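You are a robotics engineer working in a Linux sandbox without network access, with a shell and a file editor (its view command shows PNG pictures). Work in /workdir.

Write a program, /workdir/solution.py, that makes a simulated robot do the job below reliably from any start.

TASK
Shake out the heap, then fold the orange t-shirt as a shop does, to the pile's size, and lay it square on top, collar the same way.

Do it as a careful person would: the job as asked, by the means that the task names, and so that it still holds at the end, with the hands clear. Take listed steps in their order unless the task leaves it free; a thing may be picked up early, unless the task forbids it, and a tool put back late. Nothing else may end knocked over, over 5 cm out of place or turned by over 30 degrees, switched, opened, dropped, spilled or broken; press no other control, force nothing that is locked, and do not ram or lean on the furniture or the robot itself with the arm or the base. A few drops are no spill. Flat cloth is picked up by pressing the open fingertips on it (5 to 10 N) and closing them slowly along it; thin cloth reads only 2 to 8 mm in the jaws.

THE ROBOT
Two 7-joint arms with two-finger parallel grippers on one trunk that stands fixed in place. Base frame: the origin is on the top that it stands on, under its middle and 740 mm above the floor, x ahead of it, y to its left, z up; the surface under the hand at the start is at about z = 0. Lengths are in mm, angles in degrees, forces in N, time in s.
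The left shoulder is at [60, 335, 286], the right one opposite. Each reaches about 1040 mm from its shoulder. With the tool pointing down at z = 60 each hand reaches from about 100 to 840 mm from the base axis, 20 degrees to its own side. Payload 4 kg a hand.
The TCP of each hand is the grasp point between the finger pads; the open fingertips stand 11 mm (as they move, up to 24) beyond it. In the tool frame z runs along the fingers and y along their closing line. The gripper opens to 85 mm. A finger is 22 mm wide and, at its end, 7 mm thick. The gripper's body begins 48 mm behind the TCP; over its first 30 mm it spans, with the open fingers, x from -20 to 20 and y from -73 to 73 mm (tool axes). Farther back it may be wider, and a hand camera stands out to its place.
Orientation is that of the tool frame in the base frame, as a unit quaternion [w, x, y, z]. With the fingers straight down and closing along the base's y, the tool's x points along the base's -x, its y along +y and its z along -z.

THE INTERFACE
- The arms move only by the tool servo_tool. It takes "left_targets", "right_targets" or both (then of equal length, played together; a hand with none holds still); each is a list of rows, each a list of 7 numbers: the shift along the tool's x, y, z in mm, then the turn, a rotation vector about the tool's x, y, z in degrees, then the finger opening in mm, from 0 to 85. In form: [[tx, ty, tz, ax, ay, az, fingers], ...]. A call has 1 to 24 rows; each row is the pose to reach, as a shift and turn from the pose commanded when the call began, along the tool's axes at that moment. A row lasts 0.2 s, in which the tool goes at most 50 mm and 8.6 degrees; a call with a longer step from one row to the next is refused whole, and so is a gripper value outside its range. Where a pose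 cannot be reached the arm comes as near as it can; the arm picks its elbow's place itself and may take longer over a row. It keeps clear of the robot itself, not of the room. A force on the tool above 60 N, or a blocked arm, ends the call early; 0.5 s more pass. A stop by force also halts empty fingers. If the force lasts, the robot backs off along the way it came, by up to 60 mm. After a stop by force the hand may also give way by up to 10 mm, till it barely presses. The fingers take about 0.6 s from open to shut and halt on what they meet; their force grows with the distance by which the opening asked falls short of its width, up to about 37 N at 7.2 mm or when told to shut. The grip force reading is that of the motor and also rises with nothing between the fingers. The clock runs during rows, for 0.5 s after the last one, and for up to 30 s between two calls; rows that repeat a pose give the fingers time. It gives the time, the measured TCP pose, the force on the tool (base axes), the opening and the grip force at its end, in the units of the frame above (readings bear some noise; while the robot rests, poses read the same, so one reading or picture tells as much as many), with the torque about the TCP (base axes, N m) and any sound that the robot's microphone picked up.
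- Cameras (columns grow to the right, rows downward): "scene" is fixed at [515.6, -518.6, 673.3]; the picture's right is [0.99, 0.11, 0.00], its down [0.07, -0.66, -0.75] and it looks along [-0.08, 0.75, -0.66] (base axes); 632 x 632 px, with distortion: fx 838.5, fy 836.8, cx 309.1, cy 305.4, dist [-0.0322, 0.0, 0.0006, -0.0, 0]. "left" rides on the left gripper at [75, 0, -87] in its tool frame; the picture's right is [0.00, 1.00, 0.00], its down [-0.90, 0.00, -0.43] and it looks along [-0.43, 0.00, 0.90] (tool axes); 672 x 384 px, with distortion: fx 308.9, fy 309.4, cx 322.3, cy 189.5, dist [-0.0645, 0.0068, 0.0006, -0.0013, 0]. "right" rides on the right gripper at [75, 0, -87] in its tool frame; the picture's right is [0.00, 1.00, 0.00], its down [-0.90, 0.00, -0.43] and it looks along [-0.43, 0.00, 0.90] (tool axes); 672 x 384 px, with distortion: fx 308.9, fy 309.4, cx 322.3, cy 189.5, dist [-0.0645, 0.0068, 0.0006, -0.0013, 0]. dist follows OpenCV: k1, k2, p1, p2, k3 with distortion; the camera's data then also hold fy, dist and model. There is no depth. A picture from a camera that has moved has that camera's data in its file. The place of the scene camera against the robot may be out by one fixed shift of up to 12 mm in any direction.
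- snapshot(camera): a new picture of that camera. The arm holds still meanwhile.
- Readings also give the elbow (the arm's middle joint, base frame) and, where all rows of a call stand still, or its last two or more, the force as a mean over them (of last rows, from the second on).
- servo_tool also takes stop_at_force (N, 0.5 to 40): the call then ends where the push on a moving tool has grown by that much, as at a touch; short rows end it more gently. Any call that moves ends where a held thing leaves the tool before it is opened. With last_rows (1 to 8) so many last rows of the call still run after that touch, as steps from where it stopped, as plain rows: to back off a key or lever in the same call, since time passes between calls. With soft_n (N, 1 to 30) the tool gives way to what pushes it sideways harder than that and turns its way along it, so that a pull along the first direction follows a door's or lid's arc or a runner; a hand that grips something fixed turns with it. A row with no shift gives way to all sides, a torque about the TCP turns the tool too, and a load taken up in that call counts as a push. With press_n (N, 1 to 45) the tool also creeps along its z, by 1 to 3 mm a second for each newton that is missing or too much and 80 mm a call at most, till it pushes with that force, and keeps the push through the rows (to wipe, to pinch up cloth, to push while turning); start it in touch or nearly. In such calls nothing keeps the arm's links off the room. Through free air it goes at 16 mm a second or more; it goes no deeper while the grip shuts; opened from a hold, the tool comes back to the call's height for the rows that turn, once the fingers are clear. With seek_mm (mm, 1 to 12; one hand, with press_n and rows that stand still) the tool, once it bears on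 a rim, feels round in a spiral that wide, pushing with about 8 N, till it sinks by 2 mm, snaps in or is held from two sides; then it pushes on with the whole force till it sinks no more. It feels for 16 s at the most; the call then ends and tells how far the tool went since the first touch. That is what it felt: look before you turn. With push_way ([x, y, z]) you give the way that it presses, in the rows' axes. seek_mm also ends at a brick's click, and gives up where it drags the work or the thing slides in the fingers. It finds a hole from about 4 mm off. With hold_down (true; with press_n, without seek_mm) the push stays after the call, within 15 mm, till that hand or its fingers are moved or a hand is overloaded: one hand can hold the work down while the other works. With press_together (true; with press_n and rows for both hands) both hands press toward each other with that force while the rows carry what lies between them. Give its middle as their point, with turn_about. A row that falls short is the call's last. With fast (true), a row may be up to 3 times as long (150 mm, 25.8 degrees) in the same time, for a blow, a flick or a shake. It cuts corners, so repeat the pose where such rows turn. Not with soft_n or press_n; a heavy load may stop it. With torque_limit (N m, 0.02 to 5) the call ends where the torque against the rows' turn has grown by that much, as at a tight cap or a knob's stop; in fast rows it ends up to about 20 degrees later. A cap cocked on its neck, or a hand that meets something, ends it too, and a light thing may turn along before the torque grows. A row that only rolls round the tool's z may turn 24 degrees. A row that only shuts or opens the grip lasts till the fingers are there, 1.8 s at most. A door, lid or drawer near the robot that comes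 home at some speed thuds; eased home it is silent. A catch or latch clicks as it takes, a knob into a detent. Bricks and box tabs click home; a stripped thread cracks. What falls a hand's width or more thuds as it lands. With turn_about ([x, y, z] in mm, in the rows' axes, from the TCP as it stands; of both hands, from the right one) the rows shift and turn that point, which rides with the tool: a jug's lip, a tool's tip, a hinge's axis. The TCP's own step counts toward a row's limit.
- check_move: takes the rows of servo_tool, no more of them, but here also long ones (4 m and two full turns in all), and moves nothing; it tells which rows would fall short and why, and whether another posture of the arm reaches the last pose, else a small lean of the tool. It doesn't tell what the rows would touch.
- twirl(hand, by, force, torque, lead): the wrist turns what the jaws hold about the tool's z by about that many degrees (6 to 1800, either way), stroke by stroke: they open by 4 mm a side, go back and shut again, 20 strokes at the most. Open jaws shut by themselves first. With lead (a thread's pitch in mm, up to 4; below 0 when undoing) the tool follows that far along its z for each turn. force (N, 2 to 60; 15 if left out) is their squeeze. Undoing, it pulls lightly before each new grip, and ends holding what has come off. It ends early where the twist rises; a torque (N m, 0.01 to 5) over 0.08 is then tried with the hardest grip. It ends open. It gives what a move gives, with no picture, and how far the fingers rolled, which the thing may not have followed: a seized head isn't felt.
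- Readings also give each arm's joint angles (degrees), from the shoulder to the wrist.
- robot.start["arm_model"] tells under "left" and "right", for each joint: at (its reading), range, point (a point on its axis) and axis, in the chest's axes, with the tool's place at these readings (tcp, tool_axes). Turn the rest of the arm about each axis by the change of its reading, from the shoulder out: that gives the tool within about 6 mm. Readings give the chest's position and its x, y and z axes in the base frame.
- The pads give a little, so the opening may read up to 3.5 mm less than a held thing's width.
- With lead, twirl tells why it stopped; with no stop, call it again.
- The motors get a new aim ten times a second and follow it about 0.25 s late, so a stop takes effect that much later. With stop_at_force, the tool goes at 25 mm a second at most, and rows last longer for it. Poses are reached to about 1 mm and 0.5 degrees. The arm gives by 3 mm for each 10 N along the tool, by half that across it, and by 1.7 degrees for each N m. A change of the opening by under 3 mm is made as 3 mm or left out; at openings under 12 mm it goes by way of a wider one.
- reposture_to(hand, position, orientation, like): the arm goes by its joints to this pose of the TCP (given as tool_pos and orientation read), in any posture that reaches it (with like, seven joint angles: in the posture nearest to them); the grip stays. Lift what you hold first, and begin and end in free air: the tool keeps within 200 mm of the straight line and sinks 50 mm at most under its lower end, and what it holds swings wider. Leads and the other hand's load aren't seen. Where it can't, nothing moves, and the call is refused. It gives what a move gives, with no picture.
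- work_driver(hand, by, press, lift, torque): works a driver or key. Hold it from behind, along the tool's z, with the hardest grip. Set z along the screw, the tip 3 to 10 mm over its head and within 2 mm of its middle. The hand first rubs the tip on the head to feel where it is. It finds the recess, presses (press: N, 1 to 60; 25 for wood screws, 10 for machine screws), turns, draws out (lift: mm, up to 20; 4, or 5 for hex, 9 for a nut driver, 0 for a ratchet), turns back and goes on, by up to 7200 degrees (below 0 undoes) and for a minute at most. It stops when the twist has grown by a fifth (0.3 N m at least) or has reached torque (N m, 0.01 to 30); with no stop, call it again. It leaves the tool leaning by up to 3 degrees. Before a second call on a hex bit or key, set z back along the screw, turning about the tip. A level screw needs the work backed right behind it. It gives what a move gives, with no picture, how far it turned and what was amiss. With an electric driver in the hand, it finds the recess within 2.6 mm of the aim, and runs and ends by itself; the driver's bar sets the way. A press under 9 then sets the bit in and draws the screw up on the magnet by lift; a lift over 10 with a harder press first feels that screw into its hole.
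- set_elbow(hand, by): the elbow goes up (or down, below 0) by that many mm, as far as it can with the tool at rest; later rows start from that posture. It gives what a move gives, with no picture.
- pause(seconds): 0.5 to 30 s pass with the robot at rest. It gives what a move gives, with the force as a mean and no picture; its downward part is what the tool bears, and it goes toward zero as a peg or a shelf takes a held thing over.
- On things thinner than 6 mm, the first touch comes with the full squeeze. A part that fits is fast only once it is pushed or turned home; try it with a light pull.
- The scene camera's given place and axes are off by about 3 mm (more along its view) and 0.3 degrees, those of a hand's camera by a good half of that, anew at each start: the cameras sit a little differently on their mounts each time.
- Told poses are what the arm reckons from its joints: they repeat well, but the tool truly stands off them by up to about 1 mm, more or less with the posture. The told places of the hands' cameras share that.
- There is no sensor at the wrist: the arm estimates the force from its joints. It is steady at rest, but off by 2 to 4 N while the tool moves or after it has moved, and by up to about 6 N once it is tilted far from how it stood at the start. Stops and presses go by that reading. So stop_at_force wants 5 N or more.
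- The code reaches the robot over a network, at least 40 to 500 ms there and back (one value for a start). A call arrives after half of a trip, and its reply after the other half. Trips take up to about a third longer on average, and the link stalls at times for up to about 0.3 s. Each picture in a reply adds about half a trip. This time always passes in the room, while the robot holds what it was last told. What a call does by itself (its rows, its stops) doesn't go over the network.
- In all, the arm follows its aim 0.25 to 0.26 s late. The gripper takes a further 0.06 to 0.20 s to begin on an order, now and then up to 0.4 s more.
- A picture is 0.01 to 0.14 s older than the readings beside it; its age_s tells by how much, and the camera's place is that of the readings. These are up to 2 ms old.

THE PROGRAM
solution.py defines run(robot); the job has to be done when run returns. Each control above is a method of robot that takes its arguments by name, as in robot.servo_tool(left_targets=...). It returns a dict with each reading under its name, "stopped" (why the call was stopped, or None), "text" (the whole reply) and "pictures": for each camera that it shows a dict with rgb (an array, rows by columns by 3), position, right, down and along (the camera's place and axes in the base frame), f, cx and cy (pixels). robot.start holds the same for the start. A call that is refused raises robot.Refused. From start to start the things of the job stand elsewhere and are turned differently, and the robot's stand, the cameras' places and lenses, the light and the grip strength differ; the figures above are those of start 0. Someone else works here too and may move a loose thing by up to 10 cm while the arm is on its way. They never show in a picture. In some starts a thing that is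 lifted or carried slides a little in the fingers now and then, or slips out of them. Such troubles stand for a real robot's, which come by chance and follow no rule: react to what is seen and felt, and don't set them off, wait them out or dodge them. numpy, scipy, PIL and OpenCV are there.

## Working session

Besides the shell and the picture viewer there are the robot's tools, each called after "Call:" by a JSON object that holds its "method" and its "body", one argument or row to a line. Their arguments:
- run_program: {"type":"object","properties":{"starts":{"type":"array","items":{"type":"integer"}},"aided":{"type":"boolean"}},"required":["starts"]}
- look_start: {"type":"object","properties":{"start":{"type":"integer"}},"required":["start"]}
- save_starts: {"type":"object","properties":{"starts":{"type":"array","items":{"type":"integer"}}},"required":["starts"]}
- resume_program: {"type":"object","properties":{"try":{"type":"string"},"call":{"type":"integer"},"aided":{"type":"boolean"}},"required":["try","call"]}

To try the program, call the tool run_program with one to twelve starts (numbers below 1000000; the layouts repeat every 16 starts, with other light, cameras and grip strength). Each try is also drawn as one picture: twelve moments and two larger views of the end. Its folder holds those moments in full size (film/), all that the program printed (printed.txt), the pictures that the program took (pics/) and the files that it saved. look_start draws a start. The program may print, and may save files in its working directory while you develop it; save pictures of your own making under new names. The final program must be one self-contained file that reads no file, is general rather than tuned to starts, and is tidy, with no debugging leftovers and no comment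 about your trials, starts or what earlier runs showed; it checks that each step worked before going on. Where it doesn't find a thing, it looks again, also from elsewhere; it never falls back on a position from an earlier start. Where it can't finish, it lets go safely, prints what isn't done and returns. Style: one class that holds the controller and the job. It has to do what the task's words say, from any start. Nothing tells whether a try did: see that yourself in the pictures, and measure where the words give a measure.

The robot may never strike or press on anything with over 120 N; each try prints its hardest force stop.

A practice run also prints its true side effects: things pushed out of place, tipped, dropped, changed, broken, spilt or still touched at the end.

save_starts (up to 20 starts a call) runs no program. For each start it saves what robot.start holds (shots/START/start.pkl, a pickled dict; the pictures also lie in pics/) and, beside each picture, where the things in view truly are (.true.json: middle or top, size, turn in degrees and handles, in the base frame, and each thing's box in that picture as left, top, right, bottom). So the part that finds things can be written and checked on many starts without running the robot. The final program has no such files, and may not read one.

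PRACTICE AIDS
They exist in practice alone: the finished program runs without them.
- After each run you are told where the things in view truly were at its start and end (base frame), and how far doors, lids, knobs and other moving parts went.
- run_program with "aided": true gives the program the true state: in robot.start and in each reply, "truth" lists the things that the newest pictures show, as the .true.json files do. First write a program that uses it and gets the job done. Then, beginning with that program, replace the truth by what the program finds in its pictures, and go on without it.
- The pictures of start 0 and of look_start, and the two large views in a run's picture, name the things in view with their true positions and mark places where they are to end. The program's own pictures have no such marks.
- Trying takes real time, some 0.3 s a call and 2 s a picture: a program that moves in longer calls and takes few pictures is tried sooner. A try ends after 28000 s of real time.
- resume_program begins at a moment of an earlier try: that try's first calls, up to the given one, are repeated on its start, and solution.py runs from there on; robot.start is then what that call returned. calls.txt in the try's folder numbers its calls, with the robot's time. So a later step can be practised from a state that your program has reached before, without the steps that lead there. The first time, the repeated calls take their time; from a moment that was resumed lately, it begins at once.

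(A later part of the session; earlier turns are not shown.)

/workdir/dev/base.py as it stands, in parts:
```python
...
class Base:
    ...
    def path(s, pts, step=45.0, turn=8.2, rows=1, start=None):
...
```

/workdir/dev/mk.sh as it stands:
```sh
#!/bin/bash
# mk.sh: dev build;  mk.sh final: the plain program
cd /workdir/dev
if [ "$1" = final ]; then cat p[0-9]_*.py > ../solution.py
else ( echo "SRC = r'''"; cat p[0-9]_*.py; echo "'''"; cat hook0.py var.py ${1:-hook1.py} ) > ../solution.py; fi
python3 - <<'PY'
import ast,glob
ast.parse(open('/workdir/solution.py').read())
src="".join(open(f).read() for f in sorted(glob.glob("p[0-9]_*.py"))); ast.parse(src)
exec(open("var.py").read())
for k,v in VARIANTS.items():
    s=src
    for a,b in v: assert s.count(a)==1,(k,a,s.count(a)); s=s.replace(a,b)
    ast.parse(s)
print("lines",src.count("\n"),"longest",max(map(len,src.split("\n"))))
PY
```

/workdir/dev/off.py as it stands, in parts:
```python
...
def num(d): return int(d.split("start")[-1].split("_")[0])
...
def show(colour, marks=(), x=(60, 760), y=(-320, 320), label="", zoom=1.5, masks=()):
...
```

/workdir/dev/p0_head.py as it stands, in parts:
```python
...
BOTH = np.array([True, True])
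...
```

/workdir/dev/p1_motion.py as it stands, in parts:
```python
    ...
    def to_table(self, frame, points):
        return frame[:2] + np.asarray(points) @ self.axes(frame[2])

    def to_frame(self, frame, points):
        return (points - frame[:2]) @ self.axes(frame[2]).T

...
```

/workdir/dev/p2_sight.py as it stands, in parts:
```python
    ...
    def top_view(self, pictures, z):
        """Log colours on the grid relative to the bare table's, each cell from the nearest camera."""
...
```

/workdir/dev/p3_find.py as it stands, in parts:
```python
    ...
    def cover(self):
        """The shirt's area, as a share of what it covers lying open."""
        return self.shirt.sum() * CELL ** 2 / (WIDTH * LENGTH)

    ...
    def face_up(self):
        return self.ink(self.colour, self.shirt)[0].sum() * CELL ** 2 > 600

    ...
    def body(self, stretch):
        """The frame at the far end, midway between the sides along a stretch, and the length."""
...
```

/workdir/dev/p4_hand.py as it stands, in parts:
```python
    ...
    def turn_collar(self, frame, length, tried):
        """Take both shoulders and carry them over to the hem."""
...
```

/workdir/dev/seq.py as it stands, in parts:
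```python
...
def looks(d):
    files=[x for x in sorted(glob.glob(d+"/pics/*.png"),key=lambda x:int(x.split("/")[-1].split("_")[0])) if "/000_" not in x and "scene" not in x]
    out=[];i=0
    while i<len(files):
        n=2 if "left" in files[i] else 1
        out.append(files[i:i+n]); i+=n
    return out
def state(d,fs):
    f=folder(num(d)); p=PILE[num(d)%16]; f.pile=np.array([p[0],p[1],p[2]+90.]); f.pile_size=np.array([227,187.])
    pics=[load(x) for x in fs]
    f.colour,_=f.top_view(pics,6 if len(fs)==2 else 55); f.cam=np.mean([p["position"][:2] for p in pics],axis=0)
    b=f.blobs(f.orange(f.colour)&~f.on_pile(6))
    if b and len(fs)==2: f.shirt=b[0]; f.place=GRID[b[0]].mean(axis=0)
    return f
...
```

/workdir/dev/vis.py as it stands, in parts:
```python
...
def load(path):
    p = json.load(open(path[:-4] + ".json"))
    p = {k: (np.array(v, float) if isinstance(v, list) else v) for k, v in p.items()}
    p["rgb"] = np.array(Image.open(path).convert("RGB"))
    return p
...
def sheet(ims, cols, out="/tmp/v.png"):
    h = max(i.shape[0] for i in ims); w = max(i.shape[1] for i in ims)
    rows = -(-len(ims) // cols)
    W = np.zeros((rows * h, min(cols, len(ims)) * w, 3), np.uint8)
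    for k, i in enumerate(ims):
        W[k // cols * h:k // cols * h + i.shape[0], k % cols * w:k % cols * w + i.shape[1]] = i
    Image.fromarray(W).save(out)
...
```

View /tmp/v.png

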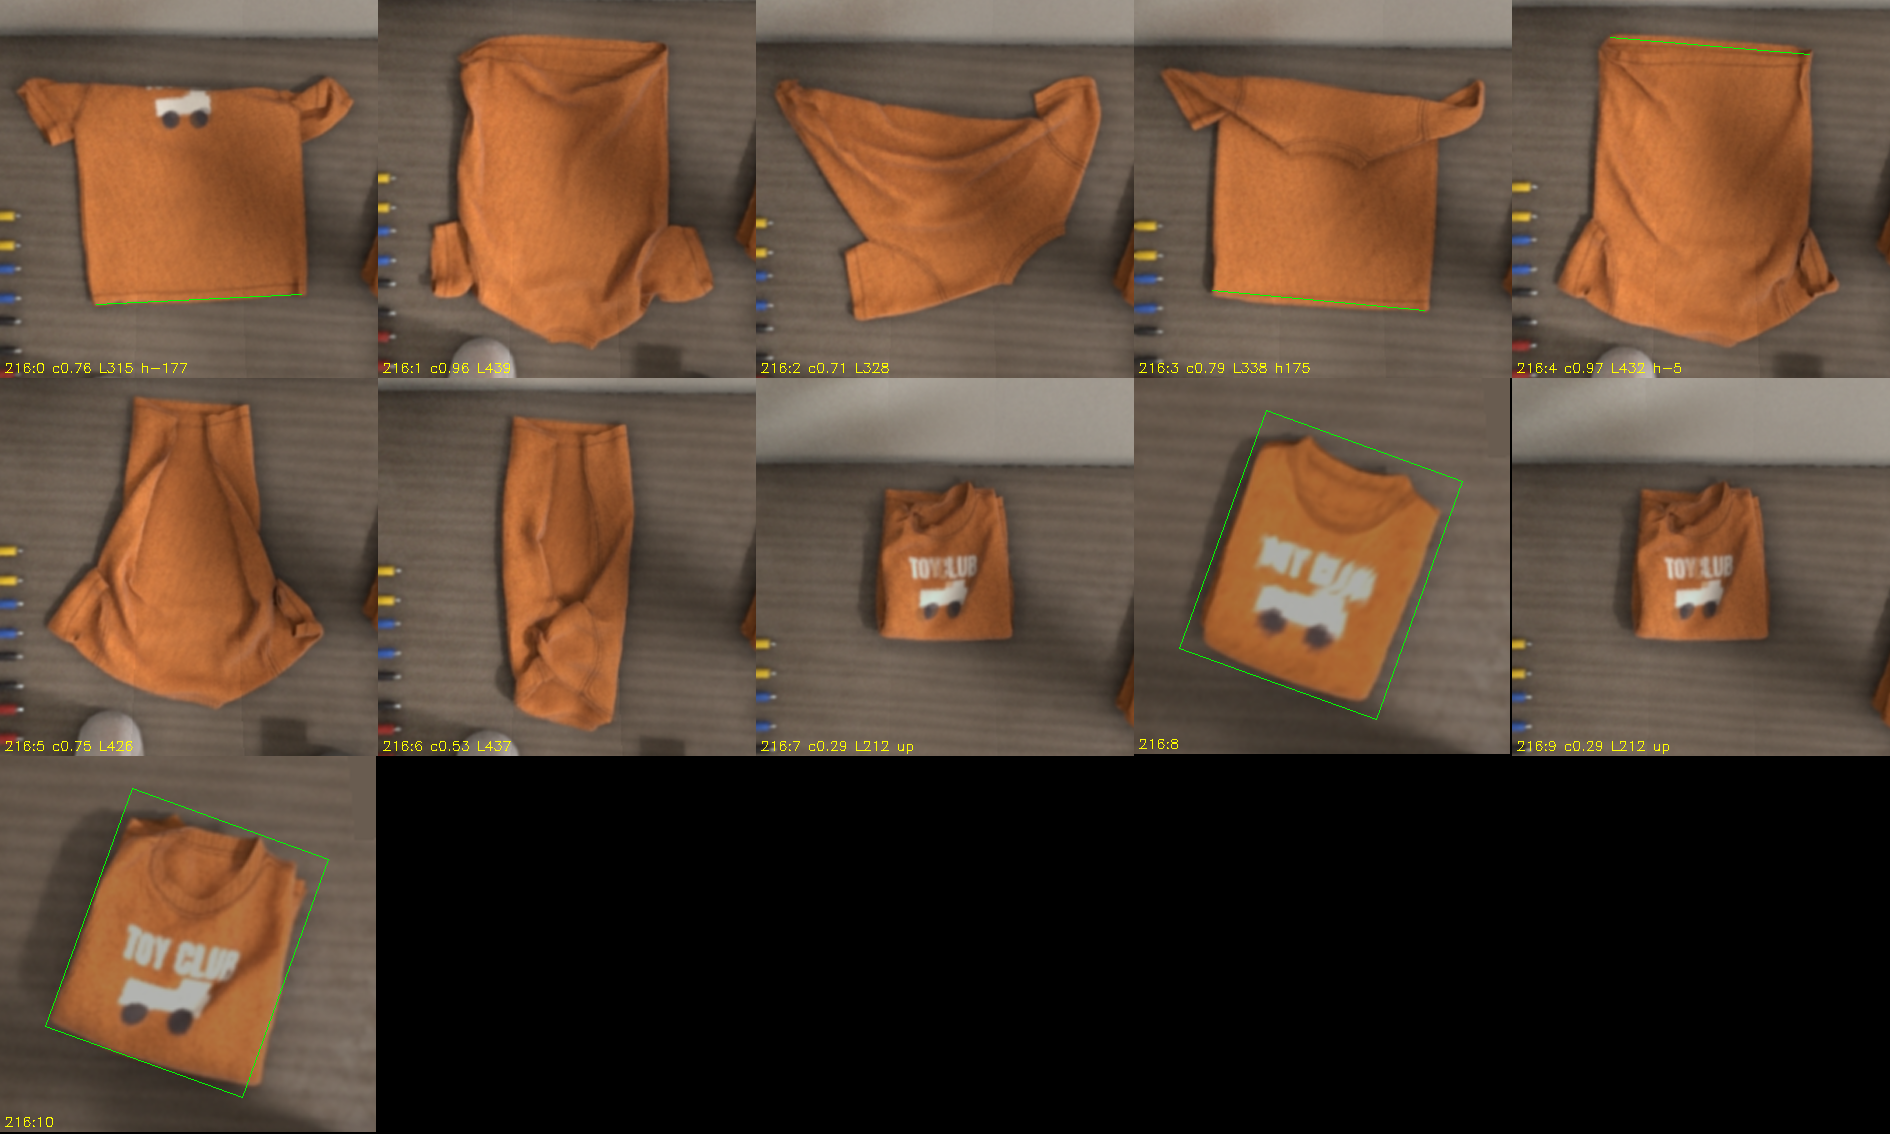

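```bash
cd /workdir/runs; for d in 030_start216 026_start200 026_start199 026_start201 026_start188 026_start187; do echo $d; grep '^strip' $d/log.txt | cut -c1-160; grep 'turn_collar' $d/log.txt | sed 's/ E[-0-9,]*//g; s/\[.*turn_collar//' | cut -c1-200 | sed -n '3,5p'; done; cd ../dev; cat > t_collar.py <<'EOF'
from seq import *
np.set_printoptions(precision=0,suppress=True,linewidth=200)
ims=[]
for d in ("030_start216","026_start200","026_start199","027_start217","026_start188","027_start205"):
    d="/workdir/runs/"+d; L=looks(d); f=state(d,L[-5]); f.walls[0]+=5; fr,ln=f.body(350); P=[]
    def play(path,**k): P.append(path); f.pose=path[-1]
    f.play=play; f.holding=lambda *a:BOTH
    f.turn_collar(fr,ln,0)
    print(d,fr)
    if len(ims)<2 or "188" in d:
        for p in [P[2][0],P[2][-1],*P[4][::2]]: print("  ",np.c_[f.to_frame(fr,p[:,:2]),p[:,2:6]].ravel())
    c=f.to_table(fr,[-ln+110,0])
    ims.append(show(f.colour,[*P[2][-1][:,:2]],x=(c[0]-135,c[0]+135),y=(c[1]-125,c[1]+125),zoom=2.4,label=d[-3:]))
    g=state(d,L[-2]); g.colour,_=g.top_view([load(L[-2][1])],25); c=g.place
    ims.append(show(g.colour,[*P[4][-1][:,:2]],x=(c[0]-125,c[0]+145),y=(c[1]-125,c[1]+125),zoom=2.4))
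sheet(ims,6)
EOF
python t_collar.py
```

```text
030_start216
strip [547.8 212.2  -1.5] 437.0358925482257 0 [[81.0, 81.0], [91.0, 91.0], [91.0, 88.0], [82.0, 82.0], [70.0, 76.0]]
#102 /pinch n=7 | 173,283,30 F2,3,11 w3.7 J-49,53,-29,140,4,29,153 | 156,159,28 F-2,-2,5 w4.4 J60,42,-18,116,16,4,47 
#103 /pinch n=1 | 175,283,40 F2,1,2 w1.6 J-50,51,-30,140,4,30,153 | 156,159,38 F0,-2,0 w4.4 J59,41,-18,116,15,5,47 
#104  n=24 | 524,278,52 F0,3,1 w1.6 J-31,44,-26,114,-38,21,96 | 529,140,52 F-1,-2,1 w3.9 J32,50,-14,94,-8,6,14 
026_start200
strip [543.9 215.9  -0.5] 433.5154859893981 0 [[84.0, 90.0], [91.0, 91.0], [93.0, 90.0], [86.0, 86.0], [79.0, 83.0]]
#64 /pinch n=7 | 171,282,27 F0,2,9 w4.3 J-53,57,-29,138,5,31,153 | 155,154,29 F0,-1,5 w5.5 J58,42,-20,117,24,4,40 
#65 /pinch n=1 | 172,282,36 F2,-1,2 w4.3 J-54,55,-30,139,4,32,153 | 156,153,38 F0,0,1 w5.2 J57,41,-21,117,24,6,40 
#66  n=24 | 520,282,61 F2,-2,3 w4.0 J-30,43,-24,112,-33,27,91 | 526,141,61 F0,0,-1 w4.8 J28,50,-18,93,0,9,11 
026_start199
strip [644.4 201.   -1.9] 436.8380950750399 0 [[86.0, 86.0], [90.0, 89.0], [84.0, 88.0], [87.0, 85.0], [83.0, 83.0]]
#71 /pinch n=7 | 268,269,29 F0,1,6 w5.2 J-37,42,-32,140,-4,16,151 | 250,148,28 F-1,0,5 w6.0 J44,45,-24,110,12,11,64 
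#72 /pinch n=1 | 268,269,39 F2,-1,-2 w4.8 J-38,40,-33,140,-4,18,150 | 250,149,38 F0,1,0 w4.8 J43,44,-24,110,12,12,63 
#73  n=18 | 628,265,52 F1,-2,1 w4.8 J-9,58,-4,68,-26,67,67 | 635,127,53 F0,1,-1 w4.4 J22,66,-18,51,-13,53,23 
026_start201
strip [630.6 182.1  -1.1] 437.7218565075586 0 [[90.0, 91.0], [90.0, 88.0], [86.0, 84.0], [82.0, 82.0], [79.0, 79.0]]
#61 /pinch n=7 | 244,256,28 F-2,4,7 w3.6 J-40,46,-33,141,-5,17,153 | 238,126,28 F-1,-1,5 w4.1 J42,44,-26,116,21,7,55 
#62 /pinch n=1 | 245,256,38 F0,2,-1 w3.6 J-41,44,-34,141,-5,19,152 | 237,125,38 F0,0,-1 w4.1 J41,43,-27,116,21,9,55 
#63  n=20 | 615,254,52 F1,1,1 w3.1 J-16,48,-13,96,-37,34,84 | 614,110,52 F-1,-1,1 w3.6 J20,56,-20,78,-3,22,18 
026_start188
strip [598.1 -60.1   1.1] 439.1175095770541 0 [[89.0, 85.0], [90.0, 90.0], [90.0, 92.0], [88.0, 88.0], [87.0, 83.0]]
#62 /pinch n=7 | 207,-6,28 F0,4,6 w6.0 J27,42,-35,137,-38,-10,120 | 210,-139,27 F-2,-2,7 w4.8 J-22,56,-39,140,-20,12,149 
#63 /pinch n=1 | 208,-6,38 F1,2,-1 w3.6 J27,40,-34,137,-38,-8,120 | 212,-138,37 F0,0,0 w4.4 J-22,53,-39,140,-22,14,150 
#64  n=19 | 585,9,53 F1,2,0 w3.6 J23,54,10,78,-47,54,57 | 592,-135,52 F-1,0,1 w4.4 J5,50,0,86,-38,49,68 
026_start187
strip [589.7 -44.9  -0.2] 437.89529890970465 0 [[87.0, 87.0], [91.0, 91.0], [92.0, 94.0], [92.0, 92.0], [90.0, 84.0]]
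#62 /pinch n=7 | 197,22,28 F-2,-2,3 w2.8 J23,43,-40,141,-45,-15,129 | 202,-114,28 F-2,-1,10 w4.3 J-21,60,-43,140,-14,8,138 
#63 /pinch n=1 | 197,22,39 F1,0,0 w2.8 J24,39,-38,141,-46,-11,129 | 204,-113,36 F-2,1,0 w4.1 J-22,58,-44,141,-14,9,137 
#64  n=17 | 587,30,52 F0,0,1 w2.8 J20,60,13,66,-45,71,54 | 586,-119,53 F-2,-1,0 w4.1 J5,58,-2,71,-30,66,54 
/workdir/runs/030_start216 [548. 212.  -2.]
   [-397.   60.    5.   43.  -28.  -26. -405.  -68.    1.  -47.   -9.   17.]
   [-384.   47.    4.   46.  -24.  -34. -392.  -55.    2.  -47.   -4.   21.]
   [-382.   48.   21.   48.  -25.  -28. -390.  -56.   20.  -50.   -9.   19.]
   [-373.   48.   36.   53.  -24.  -20. -381.  -56.   37.  -56.  -14.   18.]
   [-355.   48.   56.   60.  -20.  -20. -362.  -56.   58.  -63.  -13.   21.]
   [-330.   49.   74.   66.  -16.  -22. -336.  -57.   77.  -69.  -13.   23.]
   [-281.   49.   95.   76.  -15.  -26. -285.  -58.   99.  -79.  -13.   27.]
   [-202.   50.  108.   88.  -15.  -28. -202.  -58.  112.  -92.  -13.   28.]
   [-123.   51.  103.  101.  -15.  -28. -119.  -59.  107. -104.  -13.   28.]
   [ -88.   52.   94.  108.  -10.  -28.  -83.  -60.   97. -111.  -10.   28.]
   [ -59.   52.   82.  114.   -5.  -28.  -53.  -60.   84. -117.   -4.   28.]
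   [ -38.   52.   67.  121.    2.  -28.  -30.  -61.   68. -124.    5.   28.]
   [ -24.   53.   49.  127.   10.  -28.  -16.  -61.   50. -130.   13.   28.]
   [ -20.   53.   31.  133.   14.  -28.  -11.  -61.   31. -137.   17.   28.]
/workdir/runs/026_start200 [544. 216.  -0.]
/workdir/runs/026_start199 [644. 201.  -2.]
/workdir/runs/027_start217 [638. 191.  -0.]
/workdir/runs/026_start188 [598. -60.   1.]
   [-404.   65.    1.   46.   -9.  -17. -409.  -70.    3.  -44.  -23.   28.]
   [-391.   52.    2.   46.   -4.  -21. -397.  -58.    4.  -44.  -22.   33.]
   [-390.   52.   18.   48.   -8.  -20. -395.  -58.   19.  -46.  -20.   27.]
   [-387.   53.   26.   53.  -14.  -17. -392.  -58.   27.  -50.  -14.   16.]
   [-350.   53.   68.   65.  -14.  -22. -354.  -59.   70.  -63.  -14.   21.]
   [-284.   54.   98.   78.  -13.  -27. -287.  -60.  100.  -76.  -15.   27.]
   [-203.   55.  111.   91.  -13.  -28. -203.  -61.  114.  -89.  -15.   28.]
   [-121.   56.  106.  104.  -13.  -28. -118.  -61.  108. -102.  -15.   28.]
   [ -55.   57.   84.  117.  -13.  -28.  -51.  -62.   86. -115.  -12.   28.]
   [ -32.   57.   68.  123.   -9.  -28.  -28.  -63.   69. -121.   -8.   28.]
   [ -19.   58.   50.  130.   -7.  -28.  -13.  -63.   51. -127.   -5.   28.]
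   [ -14.   58.   31.  136.   -4.  -28.   -8.  -64.   31. -134.   -1.   28.]
/workdir/runs/027_start205 [606. 122.   0.]
```

View /tmp/v.png

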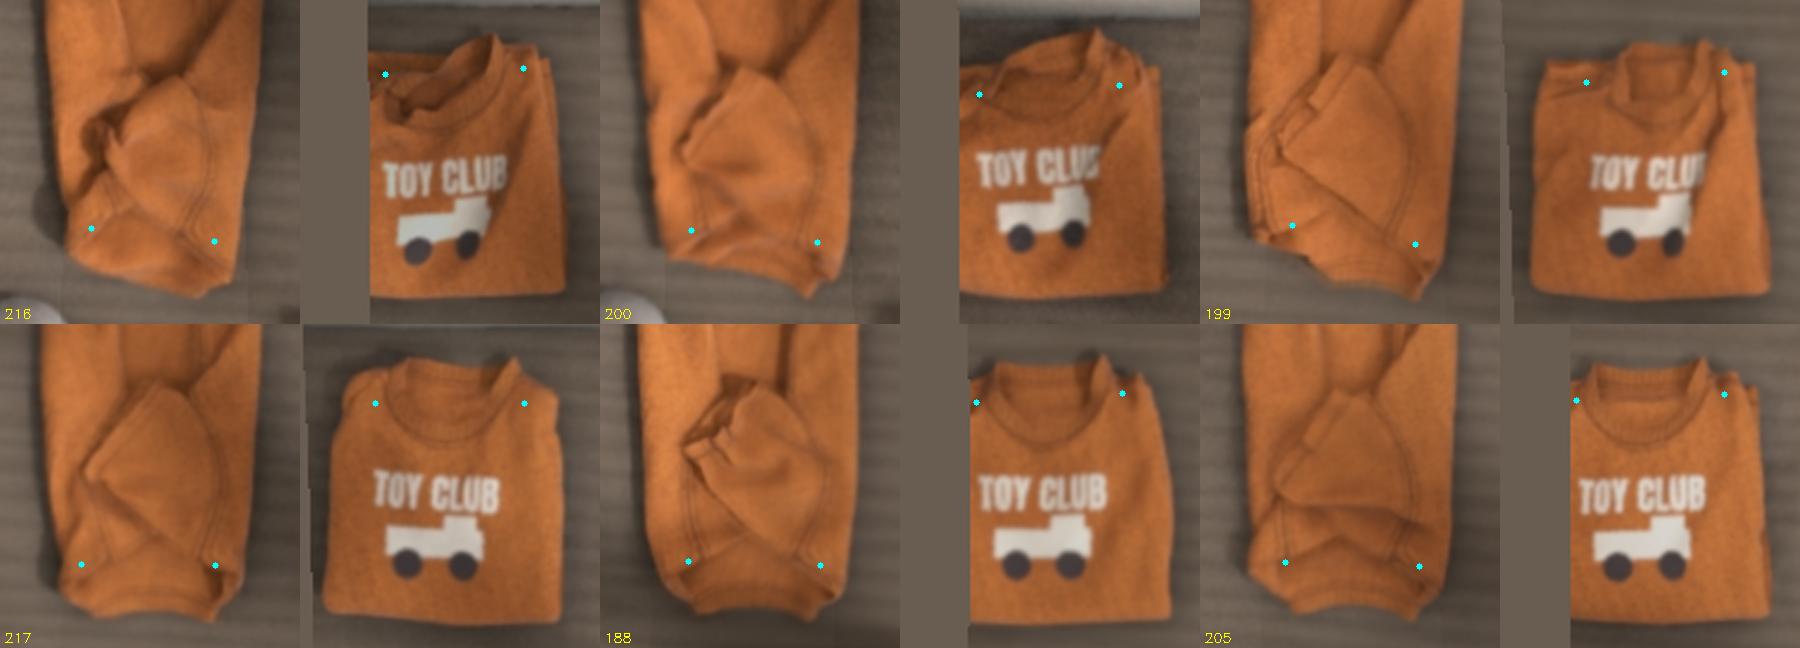

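```bash
cd /workdir/dev; cat > t_open.py <<'EOF'
from seq import *
from multiprocessing import Pool
def one(d):
    try:
        L=looks(d); S=[state(d,fs) for fs in L[3:8] if len(fs)==2]
        f=[f for f in S if f.shirt.any() and f.cover()>0.92 and not f.face_up()][0]; fr,ln=f.body(200)
        c=f.to_table(fr,[-340,0])
        return num(d)%16,show(f.colour,[f.to_table(fr,[[-300,0],[-460,0]])],x=(c[0]-125,c[0]+115),y=(c[1]-250,c[1]+250),zoom=1.1,label=f"{d.split('/')[-1][:3]}:{num(d)} L{num(d)%16} x{fr[0]:.0f}")
    except Exception as e: return None
ds=[d for d in sorted(glob.glob("/workdir/runs/0*")) if (d.split("/")[-1][:3]>="025" and d.split("/")[-1][:3]<="027") or (num(d)%16==8 and d.split("/")[-1][:3]>="012")]
R=[r for r in Pool(4).map(one,ds) if r]
sheet([im for k,im in sorted(R,key=lambda r:(r[0]!=8,r[0]))],7)
EOF
python t_open.py
```

```text
(no output)
```

View /tmp/v.png

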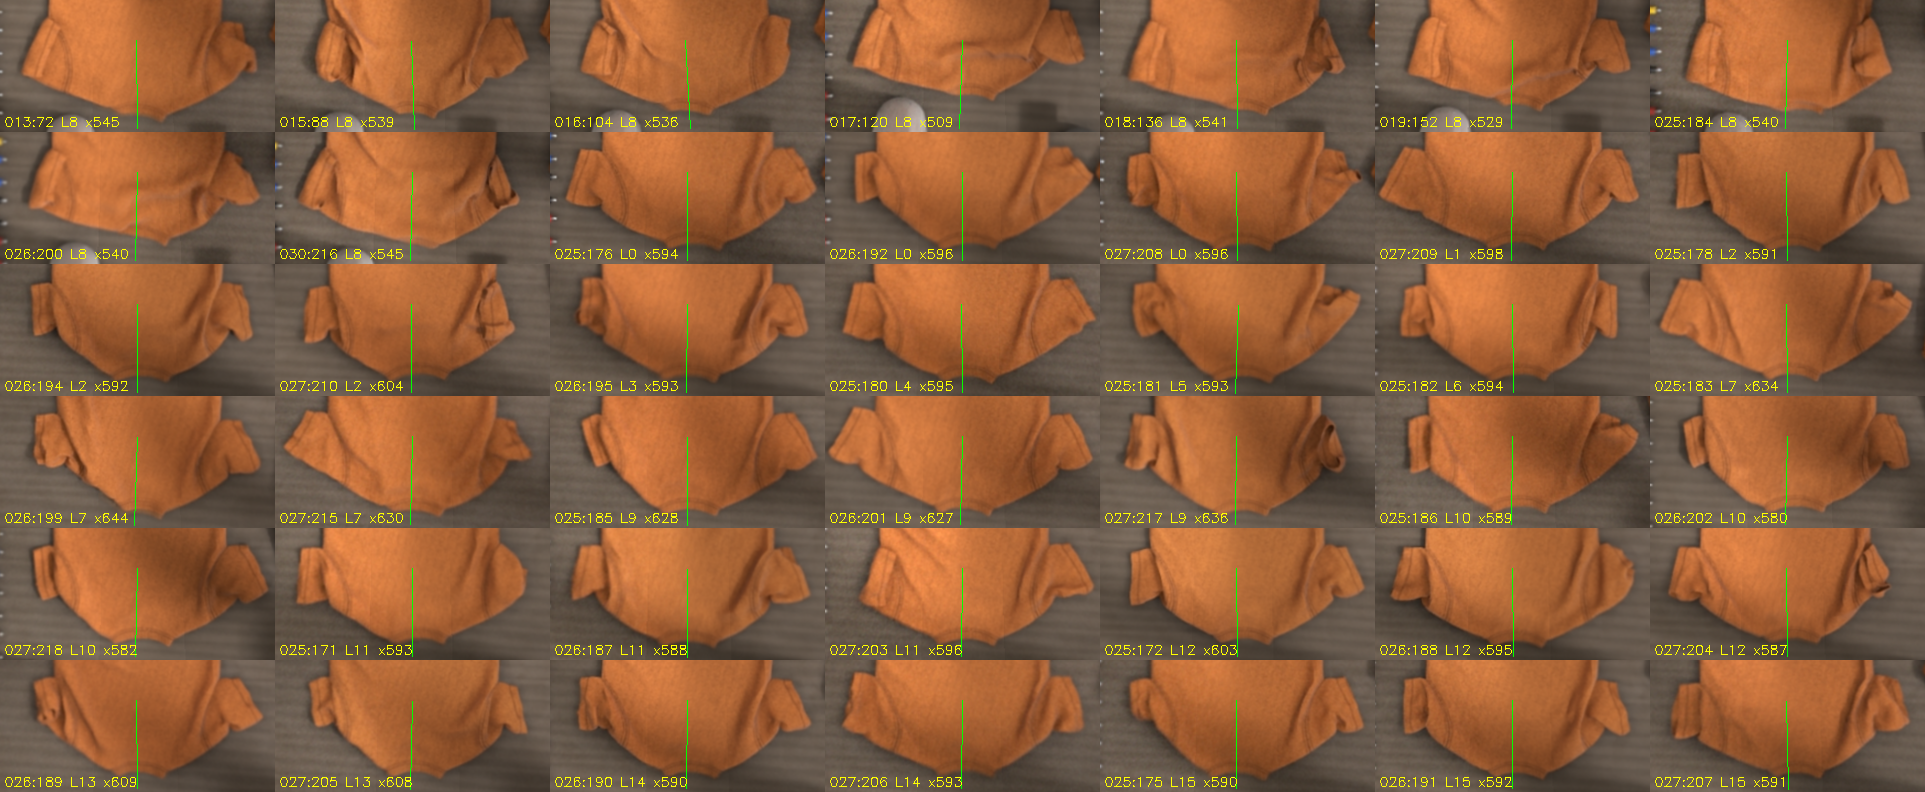

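```bash
cd /workdir/dev; cat > var.py <<'EOF'
CAP = ("= 3, 10, 3", "= 1, 4, 3")
def V(room, first): return [CAP, ("self.walls[X] - 66", f"self.walls[X] - {room}"), ("- drop, 125)", f"- drop, {first})")]
VARIANTS = {}
for ks, v in (((232, 248, 264, 280), V(52, 150)), ((296, 312, 328, 344), V(52, 175)), ((360, 376, 392, 408), V(40, 165))):
    for k in ks: VARIANTS[k] = v
EOF
bash mk.sh
```

```text
lines 842 longest 115
```

Call:
{"method": "run_program", "body": {
  "starts": [232,248,264,280,296,312,328,344,360,376,392,408],
  "aided": true
}}

```text
start 232: the program ran to its end; ended at 256 s after 109 calls; force stops 0; side effects: none; picture: runs/031_start232/film.png
truly, at the start (base frame, mm): orange t-shirt middle [470.0, 251.0, 32.0], its own corners (two of the hem, then the upper outer ends) [[393.0, 229.0, 1.0], [463.0, 253.0, 1.0], [540.0, 165.0, 1.0], [399.0, 314.0, 1.0]], the middle of its top edge [557.0, 247.0, 5.0], 20% lying open; yellow plug middle [336.0, 476.0, 6.0], turned -179.0 degrees; yellow plug middle [294.0, 476.0, 6.0], turned -1.0 degrees; folded orange t-shirt middle [310.0, -152.0, 31.0], turned -110.0 degrees; yellow lead middle [315.0, 558.0, 3.0]; blue plug middle [261.0, 476.0, 6.0], turned -179.0 degrees; folded orange t-shirt middle [319.0, -149.0, 10.0], turned -113.0 degrees; blue plug middle [219.0, 476.0, 6.0], turned -1.0 degrees; blue lead middle [240.0, 558.0, 3.0]; black plug middle [186.0, 476.0, 6.0], turned -179.0 degrees; black plug middle [144.0, 476.0, 6.0], turned -1.0 degrees; red plug middle [111.0, 476.0, 6.0], turned -179.0 degrees
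truly, at the end (base frame, mm): orange t-shirt middle [303.0, -148.0, 57.0], its own corners (two of the hem, then the upper outer ends) [[375.0, -172.0, 52.0], [378.0, -192.0, 53.0], [310.0, -113.0, 50.0], [325.0, -192.0, 61.0]], the middle of its top edge [394.0, -198.0, 59.0], 24% lying open; folded orange t-shirt middle [310.0, -152.0, 31.0], turned -110.0 degrees; folded orange t-shirt middle [319.0, -149.0, 10.0], turned -113.0 degrees

start 248: the program ran to its end; ended at 165 s after 74 calls; force stops 0; side effects: none; picture: runs/031_start248/film.png
truly, at the start (base frame, mm): orange t-shirt middle [470.0, 251.0, 32.0], its own corners (two of the hem, then the upper outer ends) [[393.0, 229.0, 1.0], [463.0, 253.0, 1.0], [540.0, 165.0, 1.0], [399.0, 314.0, 1.0]], the middle of its top edge [557.0, 247.0, 5.0], 20% lying open; yellow plug middle [336.0, 476.0, 6.0], turned -179.0 degrees; yellow plug middle [294.0, 476.0, 6.0], turned -1.0 degrees; yellow lead middle [315.0, 558.0, 3.0]; blue plug middle [261.0, 476.0, 6.0], turned -179.0 degrees; folded orange t-shirt middle [310.0, -152.0, 31.0], turned -110.0 degrees; blue plug middle [219.0, 476.0, 6.0], turned -1.0 degrees; blue lead middle [240.0, 558.0, 3.0]; folded orange t-shirt middle [319.0, -149.0, 10.0], turned -113.0 degrees; black plug middle [186.0, 476.0, 6.0], turned -179.0 degrees; black lead middle [165.0, 558.0, 3.0]; black plug middle [144.0, 476.0, 6.0], turned -1.0 degrees
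truly, at the end (base frame, mm): orange t-shirt middle [435.0, 197.0, 9.0], its own corners (two of the hem, then the upper outer ends) [[518.0, 450.0, 12.0], [326.0, 338.0, 12.0], [355.0, 10.0, 2.0], [327.0, 189.0, 9.0]], the middle of its top edge [493.0, 5.0, 12.0], 53% lying open
The shirt is not shaken out, folded or stacked: it did not come to lie open.

start 264: the program ran to its end; ended at 182 s after 76 calls; force stops 0; side effects: none; picture: runs/031_start264/film.png
truly, at the start (base frame, mm): orange t-shirt middle [470.0, 251.0, 32.0], its own corners (two of the hem, then the upper outer ends) [[393.0, 229.0, 1.0], [463.0, 253.0, 1.0], [540.0, 165.0, 1.0], [399.0, 314.0, 1.0]], the middle of its top edge [557.0, 247.0, 5.0], 20% lying open; yellow plug middle [336.0, 476.0, 6.0], turned -179.0 degrees; folded orange t-shirt middle [310.0, -152.0, 31.0], turned -110.0 degrees; yellow plug middle [294.0, 476.0, 6.0], turned -1.0 degrees; yellow lead middle [315.0, 558.0, 3.0]; folded orange t-shirt middle [319.0, -149.0, 10.0], turned -113.0 degrees; blue plug middle [261.0, 476.0, 6.0], turned -179.0 degrees
truly, at the end (base frame, mm): orange t-shirt middle [411.0, 226.0, 8.0], its own corners (two of the hem, then the upper outer ends) [[231.0, 363.0, 2.0], [225.0, 62.0, 2.0], [499.0, 6.0, 4.0], [461.0, 437.0, 21.0]], the middle of its top edge [443.0, 252.0, 12.0], 73% lying open
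The shirt is not shaken out, folded or stacked: it did not come to lie open.

start 280: the program ran to its end; ended at 243 s after 112 calls; force stops 0; side effects: none; picture: runs/031_start280/film.png
truly, at the start (base frame, mm): orange t-shirt middle [470.0, 251.0, 32.0], its own corners (two of the hem, then the upper outer ends) [[393.0, 229.0, 1.0], [463.0, 253.0, 1.0], [540.0, 165.0, 1.0], [399.0, 314.0, 1.0]], the middle of its top edge [557.0, 247.0, 5.0], 20% lying open; yellow plug middle [336.0, 476.0, 6.0], turned -179.0 degrees; folded orange t-shirt middle [310.0, -152.0, 31.0], turned -110.0 degrees; yellow plug middle [294.0, 476.0, 6.0], turned -1.0 degrees; folded orange t-shirt middle [319.0, -149.0, 10.0], turned -113.0 degrees; yellow lead middle [315.0, 558.0, 3.0]; blue plug middle [261.0, 476.0, 6.0], turned -179.0 degrees; blue plug middle [219.0, 476.0, 6.0], turned -1.0 degrees; blue lead middle [240.0, 558.0, 3.0]; black plug middle [186.0, 476.0, 6.0], turned -179.0 degrees
truly, at the end (base frame, mm): orange t-shirt middle [305.0, -151.0, 57.0], its own corners (two of the hem, then the upper outer ends) [[410.0, -146.0, 46.0], [380.0, -205.0, 45.0], [295.0, -128.0, 52.0], [319.0, -186.0, 63.0]], the middle of its top edge [417.0, -179.0, 47.0], 26% lying open; folded orange t-shirt middle [310.0, -154.0, 31.0], turned -109.0 degrees; folded orange t-shirt middle [319.0, -152.0, 10.0], turned -112.0 degrees

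start 296: the program ran to its end; ended at 183 s after 73 calls; force stops 0; side effects: none; picture: runs/031_start296/film.png
truly, at the start (base frame, mm): orange t-shirt middle [470.0, 251.0, 32.0], its own corners (two of the hem, then the upper outer ends) [[393.0, 229.0, 1.0], [463.0, 253.0, 1.0], [540.0, 165.0, 1.0], [399.0, 314.0, 1.0]], the middle of its top edge [557.0, 247.0, 5.0], 20% lying open; folded orange t-shirt middle [310.0, -152.0, 31.0], turned -110.0 degrees; folded orange t-shirt middle [319.0, -149.0, 10.0], turned -113.0 degrees; yellow plug middle [336.0, 476.0, 6.0], turned -179.0 degrees; yellow lead middle [315.0, 558.0, 3.0]; yellow plug middle [294.0, 476.0, 6.0], turned -1.0 degrees; blue plug middle [261.0, 476.0, 6.0], turned -179.0 degrees; blue lead middle [240.0, 558.0, 3.0]; blue plug middle [219.0, 476.0, 6.0], turned -1.0 degrees; black plug middle [186.0, 476.0, 6.0], turned -179.0 degrees; black lead middle [165.0, 558.0, 3.0]; black plug middle [144.0, 476.0, 6.0], turned -1.0 degrees
truly, at the end (base frame, mm): orange t-shirt middle [446.0, 242.0, 8.0], its own corners (two of the hem, then the upper outer ends) [[259.0, 384.0, 7.0], [244.0, 99.0, 3.0], [521.0, 26.0, 18.0], [516.0, 441.0, 12.0]], the middle of its top edge [532.0, 248.0, 6.0], 71% lying open
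The shirt is not shaken out, folded or stacked: it did not come to lie open.

start 312: the program ran to its end; ended at 216 s after 98 calls; force stops 0; side effects: none; picture: runs/031_start312/film.png
truly, at the start (base frame, mm): orange t-shirt middle [470.0, 251.0, 32.0], its own corners (two of the hem, then the upper outer ends) [[393.0, 229.0, 1.0], [463.0, 253.0, 1.0], [540.0, 165.0, 1.0], [399.0, 314.0, 1.0]], the middle of its top edge [557.0, 247.0, 5.0], 20% lying open; yellow plug middle [336.0, 476.0, 6.0], turned -179.0 degrees; folded orange t-shirt middle [310.0, -152.0, 31.0], turned -110.0 degrees; yellow plug middle [294.0, 476.0, 6.0], turned -1.0 degrees; folded orange t-shirt middle [319.0, -149.0, 10.0], turned -113.0 degrees; blue plug middle [261.0, 476.0, 6.0], turned -179.0 degrees; yellow lead middle [315.0, 558.0, 3.0]; blue lead middle [240.0, 558.0, 3.0]
truly, at the end (base frame, mm): orange t-shirt middle [303.0, -145.0, 58.0], its own corners (two of the hem, then the upper outer ends) [[393.0, -143.0, 43.0], [374.0, -191.0, 52.0], [288.0, -112.0, 48.0], [319.0, -158.0, 64.0]], the middle of its top edge [396.0, -188.0, 43.0], 25% lying open; folded orange t-shirt middle [310.0, -152.0, 31.0], turned -110.0 degrees; folded orange t-shirt middle [319.0, -149.0, 10.0], turned -113.0 degrees

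start 328: the program ran to its end; ended at 218 s after 97 calls; force stops 0; side effects: none; picture: runs/031_start328/film.png
truly, at the start (base frame, mm): orange t-shirt middle [470.0, 251.0, 32.0], its own corners (two of the hem, then the upper outer ends) [[393.0, 229.0, 1.0], [463.0, 253.0, 1.0], [540.0, 165.0, 1.0], [399.0, 314.0, 1.0]], the middle of its top edge [557.0, 247.0, 5.0], 20% lying open; folded orange t-shirt middle [310.0, -152.0, 31.0], turned -110.0 degrees; folded orange t-shirt middle [319.0, -149.0, 10.0], turned -113.0 degrees; yellow plug middle [336.0, 476.0, 6.0], turned -179.0 degrees; yellow plug middle [294.0, 476.0, 6.0], turned -1.0 degrees; blue plug middle [261.0, 476.0, 6.0], turned -179.0 degrees; yellow lead middle [315.0, 558.0, 3.0]; blue lead middle [240.0, 558.0, 3.0]
truly, at the end (base frame, mm): orange t-shirt middle [300.0, -152.0, 58.0], its own corners (two of the hem, then the upper outer ends) [[397.0, -153.0, 45.0], [368.0, -208.0, 51.0], [271.0, -146.0, 46.0], [298.0, -173.0, 65.0]], the middle of its top edge [400.0, -167.0, 45.0], 25% lying open; folded orange t-shirt middle [312.0, -155.0, 31.0], turned -110.0 degrees; folded orange t-shirt middle [320.0, -150.0, 10.0], turned -113.0 degrees

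start 344: the program ran to its end; ended at 187 s after 95 calls; force stops 0; side effects: none; picture: runs/031_start344/film.png
truly, at the start (base frame, mm): orange t-shirt middle [470.0, 251.0, 32.0], its own corners (two of the hem, then the upper outer ends) [[393.0, 229.0, 1.0], [463.0, 253.0, 1.0], [540.0, 165.0, 1.0], [399.0, 314.0, 1.0]], the middle of its top edge [557.0, 247.0, 5.0], 20% lying open; yellow plug middle [336.0, 476.0, 6.0], turned -179.0 degrees; yellow plug middle [294.0, 476.0, 6.0], turned -1.0 degrees; yellow lead middle [315.0, 558.0, 3.0]; blue plug middle [261.0, 476.0, 6.0], turned -179.0 degrees; folded orange t-shirt middle [310.0, -152.0, 31.0], turned -110.0 degrees; blue lead middle [240.0, 558.0, 3.0]; folded orange t-shirt middle [319.0, -149.0, 10.0], turned -113.0 degrees; blue plug middle [219.0, 476.0, 6.0], turned -1.0 degrees; black plug middle [186.0, 476.0, 6.0], turned -179.0 degrees
truly, at the end (base frame, mm): orange t-shirt middle [331.0, 203.0, 8.0], its own corners (two of the hem, then the upper outer ends) [[529.0, 251.0, 4.0], [524.0, 181.0, 4.0], [253.0, -15.0, 3.0], [247.0, 417.0, 8.0]], the middle of its top edge [140.0, 189.0, 5.0], 70% lying open
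The shirt is not folded or stacked: a side did not stay folded.

start 360: the program ran to its end; ended at 212 s after 98 calls; force stops 0; side effects: none; picture: runs/031_start360/film.png
truly, at the start (base frame, mm): orange t-shirt middle [470.0, 251.0, 32.0], its own corners (two of the hem, then the upper outer ends) [[393.0, 229.0, 1.0], [463.0, 253.0, 1.0], [540.0, 165.0, 1.0], [399.0, 314.0, 1.0]], the middle of its top edge [557.0, 247.0, 5.0], 20% lying open; folded orange t-shirt middle [310.0, -152.0, 31.0], turned -110.0 degrees; folded orange t-shirt middle [319.0, -149.0, 10.0], turned -113.0 degrees; yellow plug middle [336.0, 476.0, 6.0], turned -179.0 degrees; yellow lead middle [315.0, 558.0, 3.0]
truly, at the end (base frame, mm): orange t-shirt middle [305.0, -150.0, 56.0], its own corners (two of the hem, then the upper outer ends) [[401.0, -159.0, 56.0], [336.0, -232.0, 48.0], [302.0, -115.0, 48.0], [334.0, -178.0, 58.0]], the middle of its top edge [410.0, -192.0, 44.0], 27% lying open; folded orange t-shirt middle [310.0, -152.0, 31.0], turned -110.0 degrees

start 376: the program ran to its end; ended at 221 s after 95 calls; force stops 0; side effects: none; picture: runs/031_start376/film.png
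truly, at the start (base frame, mm): orange t-shirt middle [470.0, 251.0, 32.0], its own corners (two of the hem, then the upper outer ends) [[393.0, 229.0, 1.0], [463.0, 253.0, 1.0], [540.0, 165.0, 1.0], [399.0, 314.0, 1.0]], the middle of its top edge [557.0, 247.0, 5.0], 20% lying open; folded orange t-shirt middle [310.0, -152.0, 31.0], turned -110.0 degrees; folded orange t-shirt middle [319.0, -149.0, 10.0], turned -113.0 degrees; yellow plug middle [336.0, 476.0, 6.0], turned -179.0 degrees; yellow plug middle [294.0, 476.0, 6.0], turned -1.0 degrees; blue plug middle [261.0, 476.0, 6.0], turned -179.0 degrees; yellow lead middle [315.0, 558.0, 3.0]; blue lead middle [240.0, 558.0, 3.0]
truly, at the end (base frame, mm): orange t-shirt middle [302.0, -144.0, 57.0], its own corners (two of the hem, then the upper outer ends) [[402.0, -130.0, 46.0], [347.0, -213.0, 47.0], [291.0, -124.0, 47.0], [318.0, -163.0, 57.0]], the middle of its top edge [413.0, -190.0, 46.0], 25% lying open; folded orange t-shirt middle [310.0, -152.0, 31.0], turned -110.0 degrees; folded orange t-shirt middle [319.0, -149.0, 10.0], turned -113.0 degrees

start 392: the program ran to its end; ended at 182 s after 76 calls; force stops 0; side effects: none; picture: runs/031_start392/film.png
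truly, at the start (base frame, mm): orange t-shirt middle [470.0, 251.0, 32.0], its own corners (two of the hem, then the upper outer ends) [[393.0, 229.0, 1.0], [463.0, 253.0, 1.0], [540.0, 165.0, 1.0], [399.0, 314.0, 1.0]], the middle of its top edge [557.0, 247.0, 5.0], 20% lying open; folded orange t-shirt middle [310.0, -152.0, 31.0], turned -110.0 degrees; folded orange t-shirt middle [319.0, -149.0, 10.0], turned -113.0 degrees; yellow plug middle [336.0, 476.0, 6.0], turned -179.0 degrees; yellow plug middle [294.0, 476.0, 6.0], turned -1.0 degrees; blue plug middle [261.0, 476.0, 6.0], turned -179.0 degrees; yellow lead middle [315.0, 558.0, 3.0]; blue lead middle [240.0, 558.0, 3.0]; black plug middle [144.0, 476.0, 6.0], turned -1.0 degrees; black lead middle [165.0, 558.0, 3.0]; red plug middle [111.0, 476.0, 6.0], turned -179.0 degrees
truly, at the end (base frame, mm): orange t-shirt middle [382.0, 186.0, 11.0], its own corners (two of the hem, then the upper outer ends) [[285.0, 352.0, 22.0], [454.0, 357.0, 14.0], [490.0, 63.0, 26.0], [195.0, 183.0, 4.0]], the middle of its top edge [372.0, 30.0, 2.0], 66% lying open
The shirt is not shaken out, folded or stacked: it did not come to lie open.

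start 408: the program ran to its end; ended at 240 s after 107 calls; force stops 0; side effects: none; picture: runs/031_start408/film.png
truly, at the start (base frame, mm): orange t-shirt middle [470.0, 251.0, 32.0], its own corners (two of the hem, then the upper outer ends) [[393.0, 229.0, 1.0], [463.0, 253.0, 1.0], [540.0, 165.0, 1.0], [399.0, 314.0, 1.0]], the middle of its top edge [557.0, 247.0, 5.0], 20% lying open; yellow plug middle [336.0, 476.0, 6.0], turned -179.0 degrees; yellow plug middle [294.0, 476.0, 6.0], turned -1.0 degrees; blue plug middle [261.0, 476.0, 6.0], turned -179.0 degrees; folded orange t-shirt middle [310.0, -152.0, 31.0], turned -110.0 degrees; blue plug middle [219.0, 476.0, 6.0], turned -1.0 degrees; folded orange t-shirt middle [319.0, -149.0, 10.0], turned -113.0 degrees; yellow lead middle [315.0, 558.0, 3.0]; black plug middle [186.0, 476.0, 6.0], turned -179.0 degrees; blue lead middle [240.0, 558.0, 3.0]; black plug middle [144.0, 476.0, 6.0], turned -1.0 degrees; black lead middle [165.0, 558.0, 3.0]; red plug middle [111.0, 476.0, 6.0], turned -179.0 degrees; red plug middle [69.0, 476.0, 6.0], turned -1.0 degrees
truly, at the end (base frame, mm): orange t-shirt middle [303.0, -141.0, 58.0], its own corners (two of the hem, then the upper outer ends) [[391.0, -121.0, 46.0], [373.0, -193.0, 44.0], [316.0, -90.0, 51.0], [329.0, -176.0, 56.0]], the middle of its top edge [413.0, -180.0, 43.0], 25% lying open; folded orange t-shirt middle [310.0, -152.0, 31.0], turned -110.0 degrees; folded orange t-shirt middle [319.0, -149.0, 10.0], turned -113.0 degrees
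```

```bash
cd /workdir/dev; python rep.py 031; python fin.py 031
```

```text
232 e h sl33,42 sl27,-2 open 412x95 f f f f strip 157,172,173,155,155 | packet 223x189 top 51 w7.6/6.5 | final 2,5,-5,3 neck 95,-14 top 52 <DONE>
248 e h 
     #40 spread_by_hem/shake_and_lay/let_go STOP left : row 6 (row 6: joint 1, 7 at its end (1 is at the shoulder); short by 7.0 mm and 7.0 degrees)
     <Interrupted: left hand out of reach, approached as far as the arm can> e e <Interrupted: the cloth was missed> <Starting over: it did not come to lie open>
264 e h e e <Starting over: it did not come to lie open>
280 e h sl30,35 sl21,17 open 429x98 f f f f strip 168,186,180,166,157 | packet 219x196 top 52 w7.2/6.4 | final 9,8,-4,4 neck 110,11 top 47 <DONE>
296 e h e e <Starting over: it did not come to lie open>
312 e h sl22,13 sl1,1 open 418x99 f f f f strip 170,170,178,174,168 | packet 211x189 top 44 w6.5/5.9 | final 5,7,-6,-1 neck 93,-4 top 41 <DONE>
328 e h sl8,22 sl5,4 open 425x99 f f f f strip 168,172,164,171,156 | packet 214x188 top 48 w6.6/7.3 | final 10,1,-6,1 neck 90,17 top 46 <DONE>
344 e h sl46,36 sl7,3 open 413x95 f f f <Interrupted: the cloth was missed> f <Interrupted: the cloth was missed> f <Interrupted: the cloth was missed> f strip 348,383,358,352,328 <Starting over: a side did not stay folded>
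360 e h sl28,-4 sl-0,-12 open 432x105 f f f f strip 167,173,177,173,168 | packet 217x190 top 43 w7.6/7.3 | final 7,5,-4,-1 neck 108,-3 top 42 <DONE>
376 e h sl31,-9 sl11,-11 open 431x100 f f f f strip 176,176,174,162,154 | packet 223x188 top 39 w8.0/7.2 | final 4,3,-4,-1 neck 110,-0 top 47 <DONE>
392 e h 
     #39 spread_by_hem/shake_and_lay/let_go STOP left : row 3 (row 3: joint 1, 7 at its end (1 is at the shoulder); short by 4.0 mm and 3.0 degrees)
     <Interrupted: left hand out of reach, approached as far as the arm can> h h <Starting over: it did not come to lie open>
408 e h sl54,24 sl22,-7 open 418x98 f f f f strip 153,161,163,162,153 | packet 220x193 top 52 w8.2/6.2 | final 7,4,1,7 neck 106,9 top 51 <DONE>
232 looks 13 strip [157, 172, 173, 155, 155] packet 222x191 fill 0.89 over 22 | end s -110..111 t -96..92 print turn 2
248 no end view
264 no end view
280 looks 13 strip [168, 186, 180, 166, 156] packet 220x199 fill 0.90 over 12 | end s -105..118 t -103..100 print turn 5
296 no end view
312 looks 12 strip [170, 170, 178, 174, 168] packet 211x191 fill 0.92 over 14 | end s -104..107 t -90..101 print turn -1
328 looks 12 strip [168, 172, 164, 170, 156] packet 213x190 fill 0.91 over 8 | end s -110..107 t -101..100 print turn 0
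344 no end view
360 looks 12 strip [166, 172, 176, 172, 168] packet 216x192 fill 0.92 over 14 | end s -107..112 t -97..100 print turn -3
376 looks 12 strip [176, 176, 174, 162, 154] packet 223x190 fill 0.90 over 26 | end s -112..104 t -94..98 print turn -2
392 no end view
408 looks 13 strip [153, 161, 163, 162, 153] packet 221x195 fill 0.87 over 25 | end s -110..111 t -90..103 print turn 7
```

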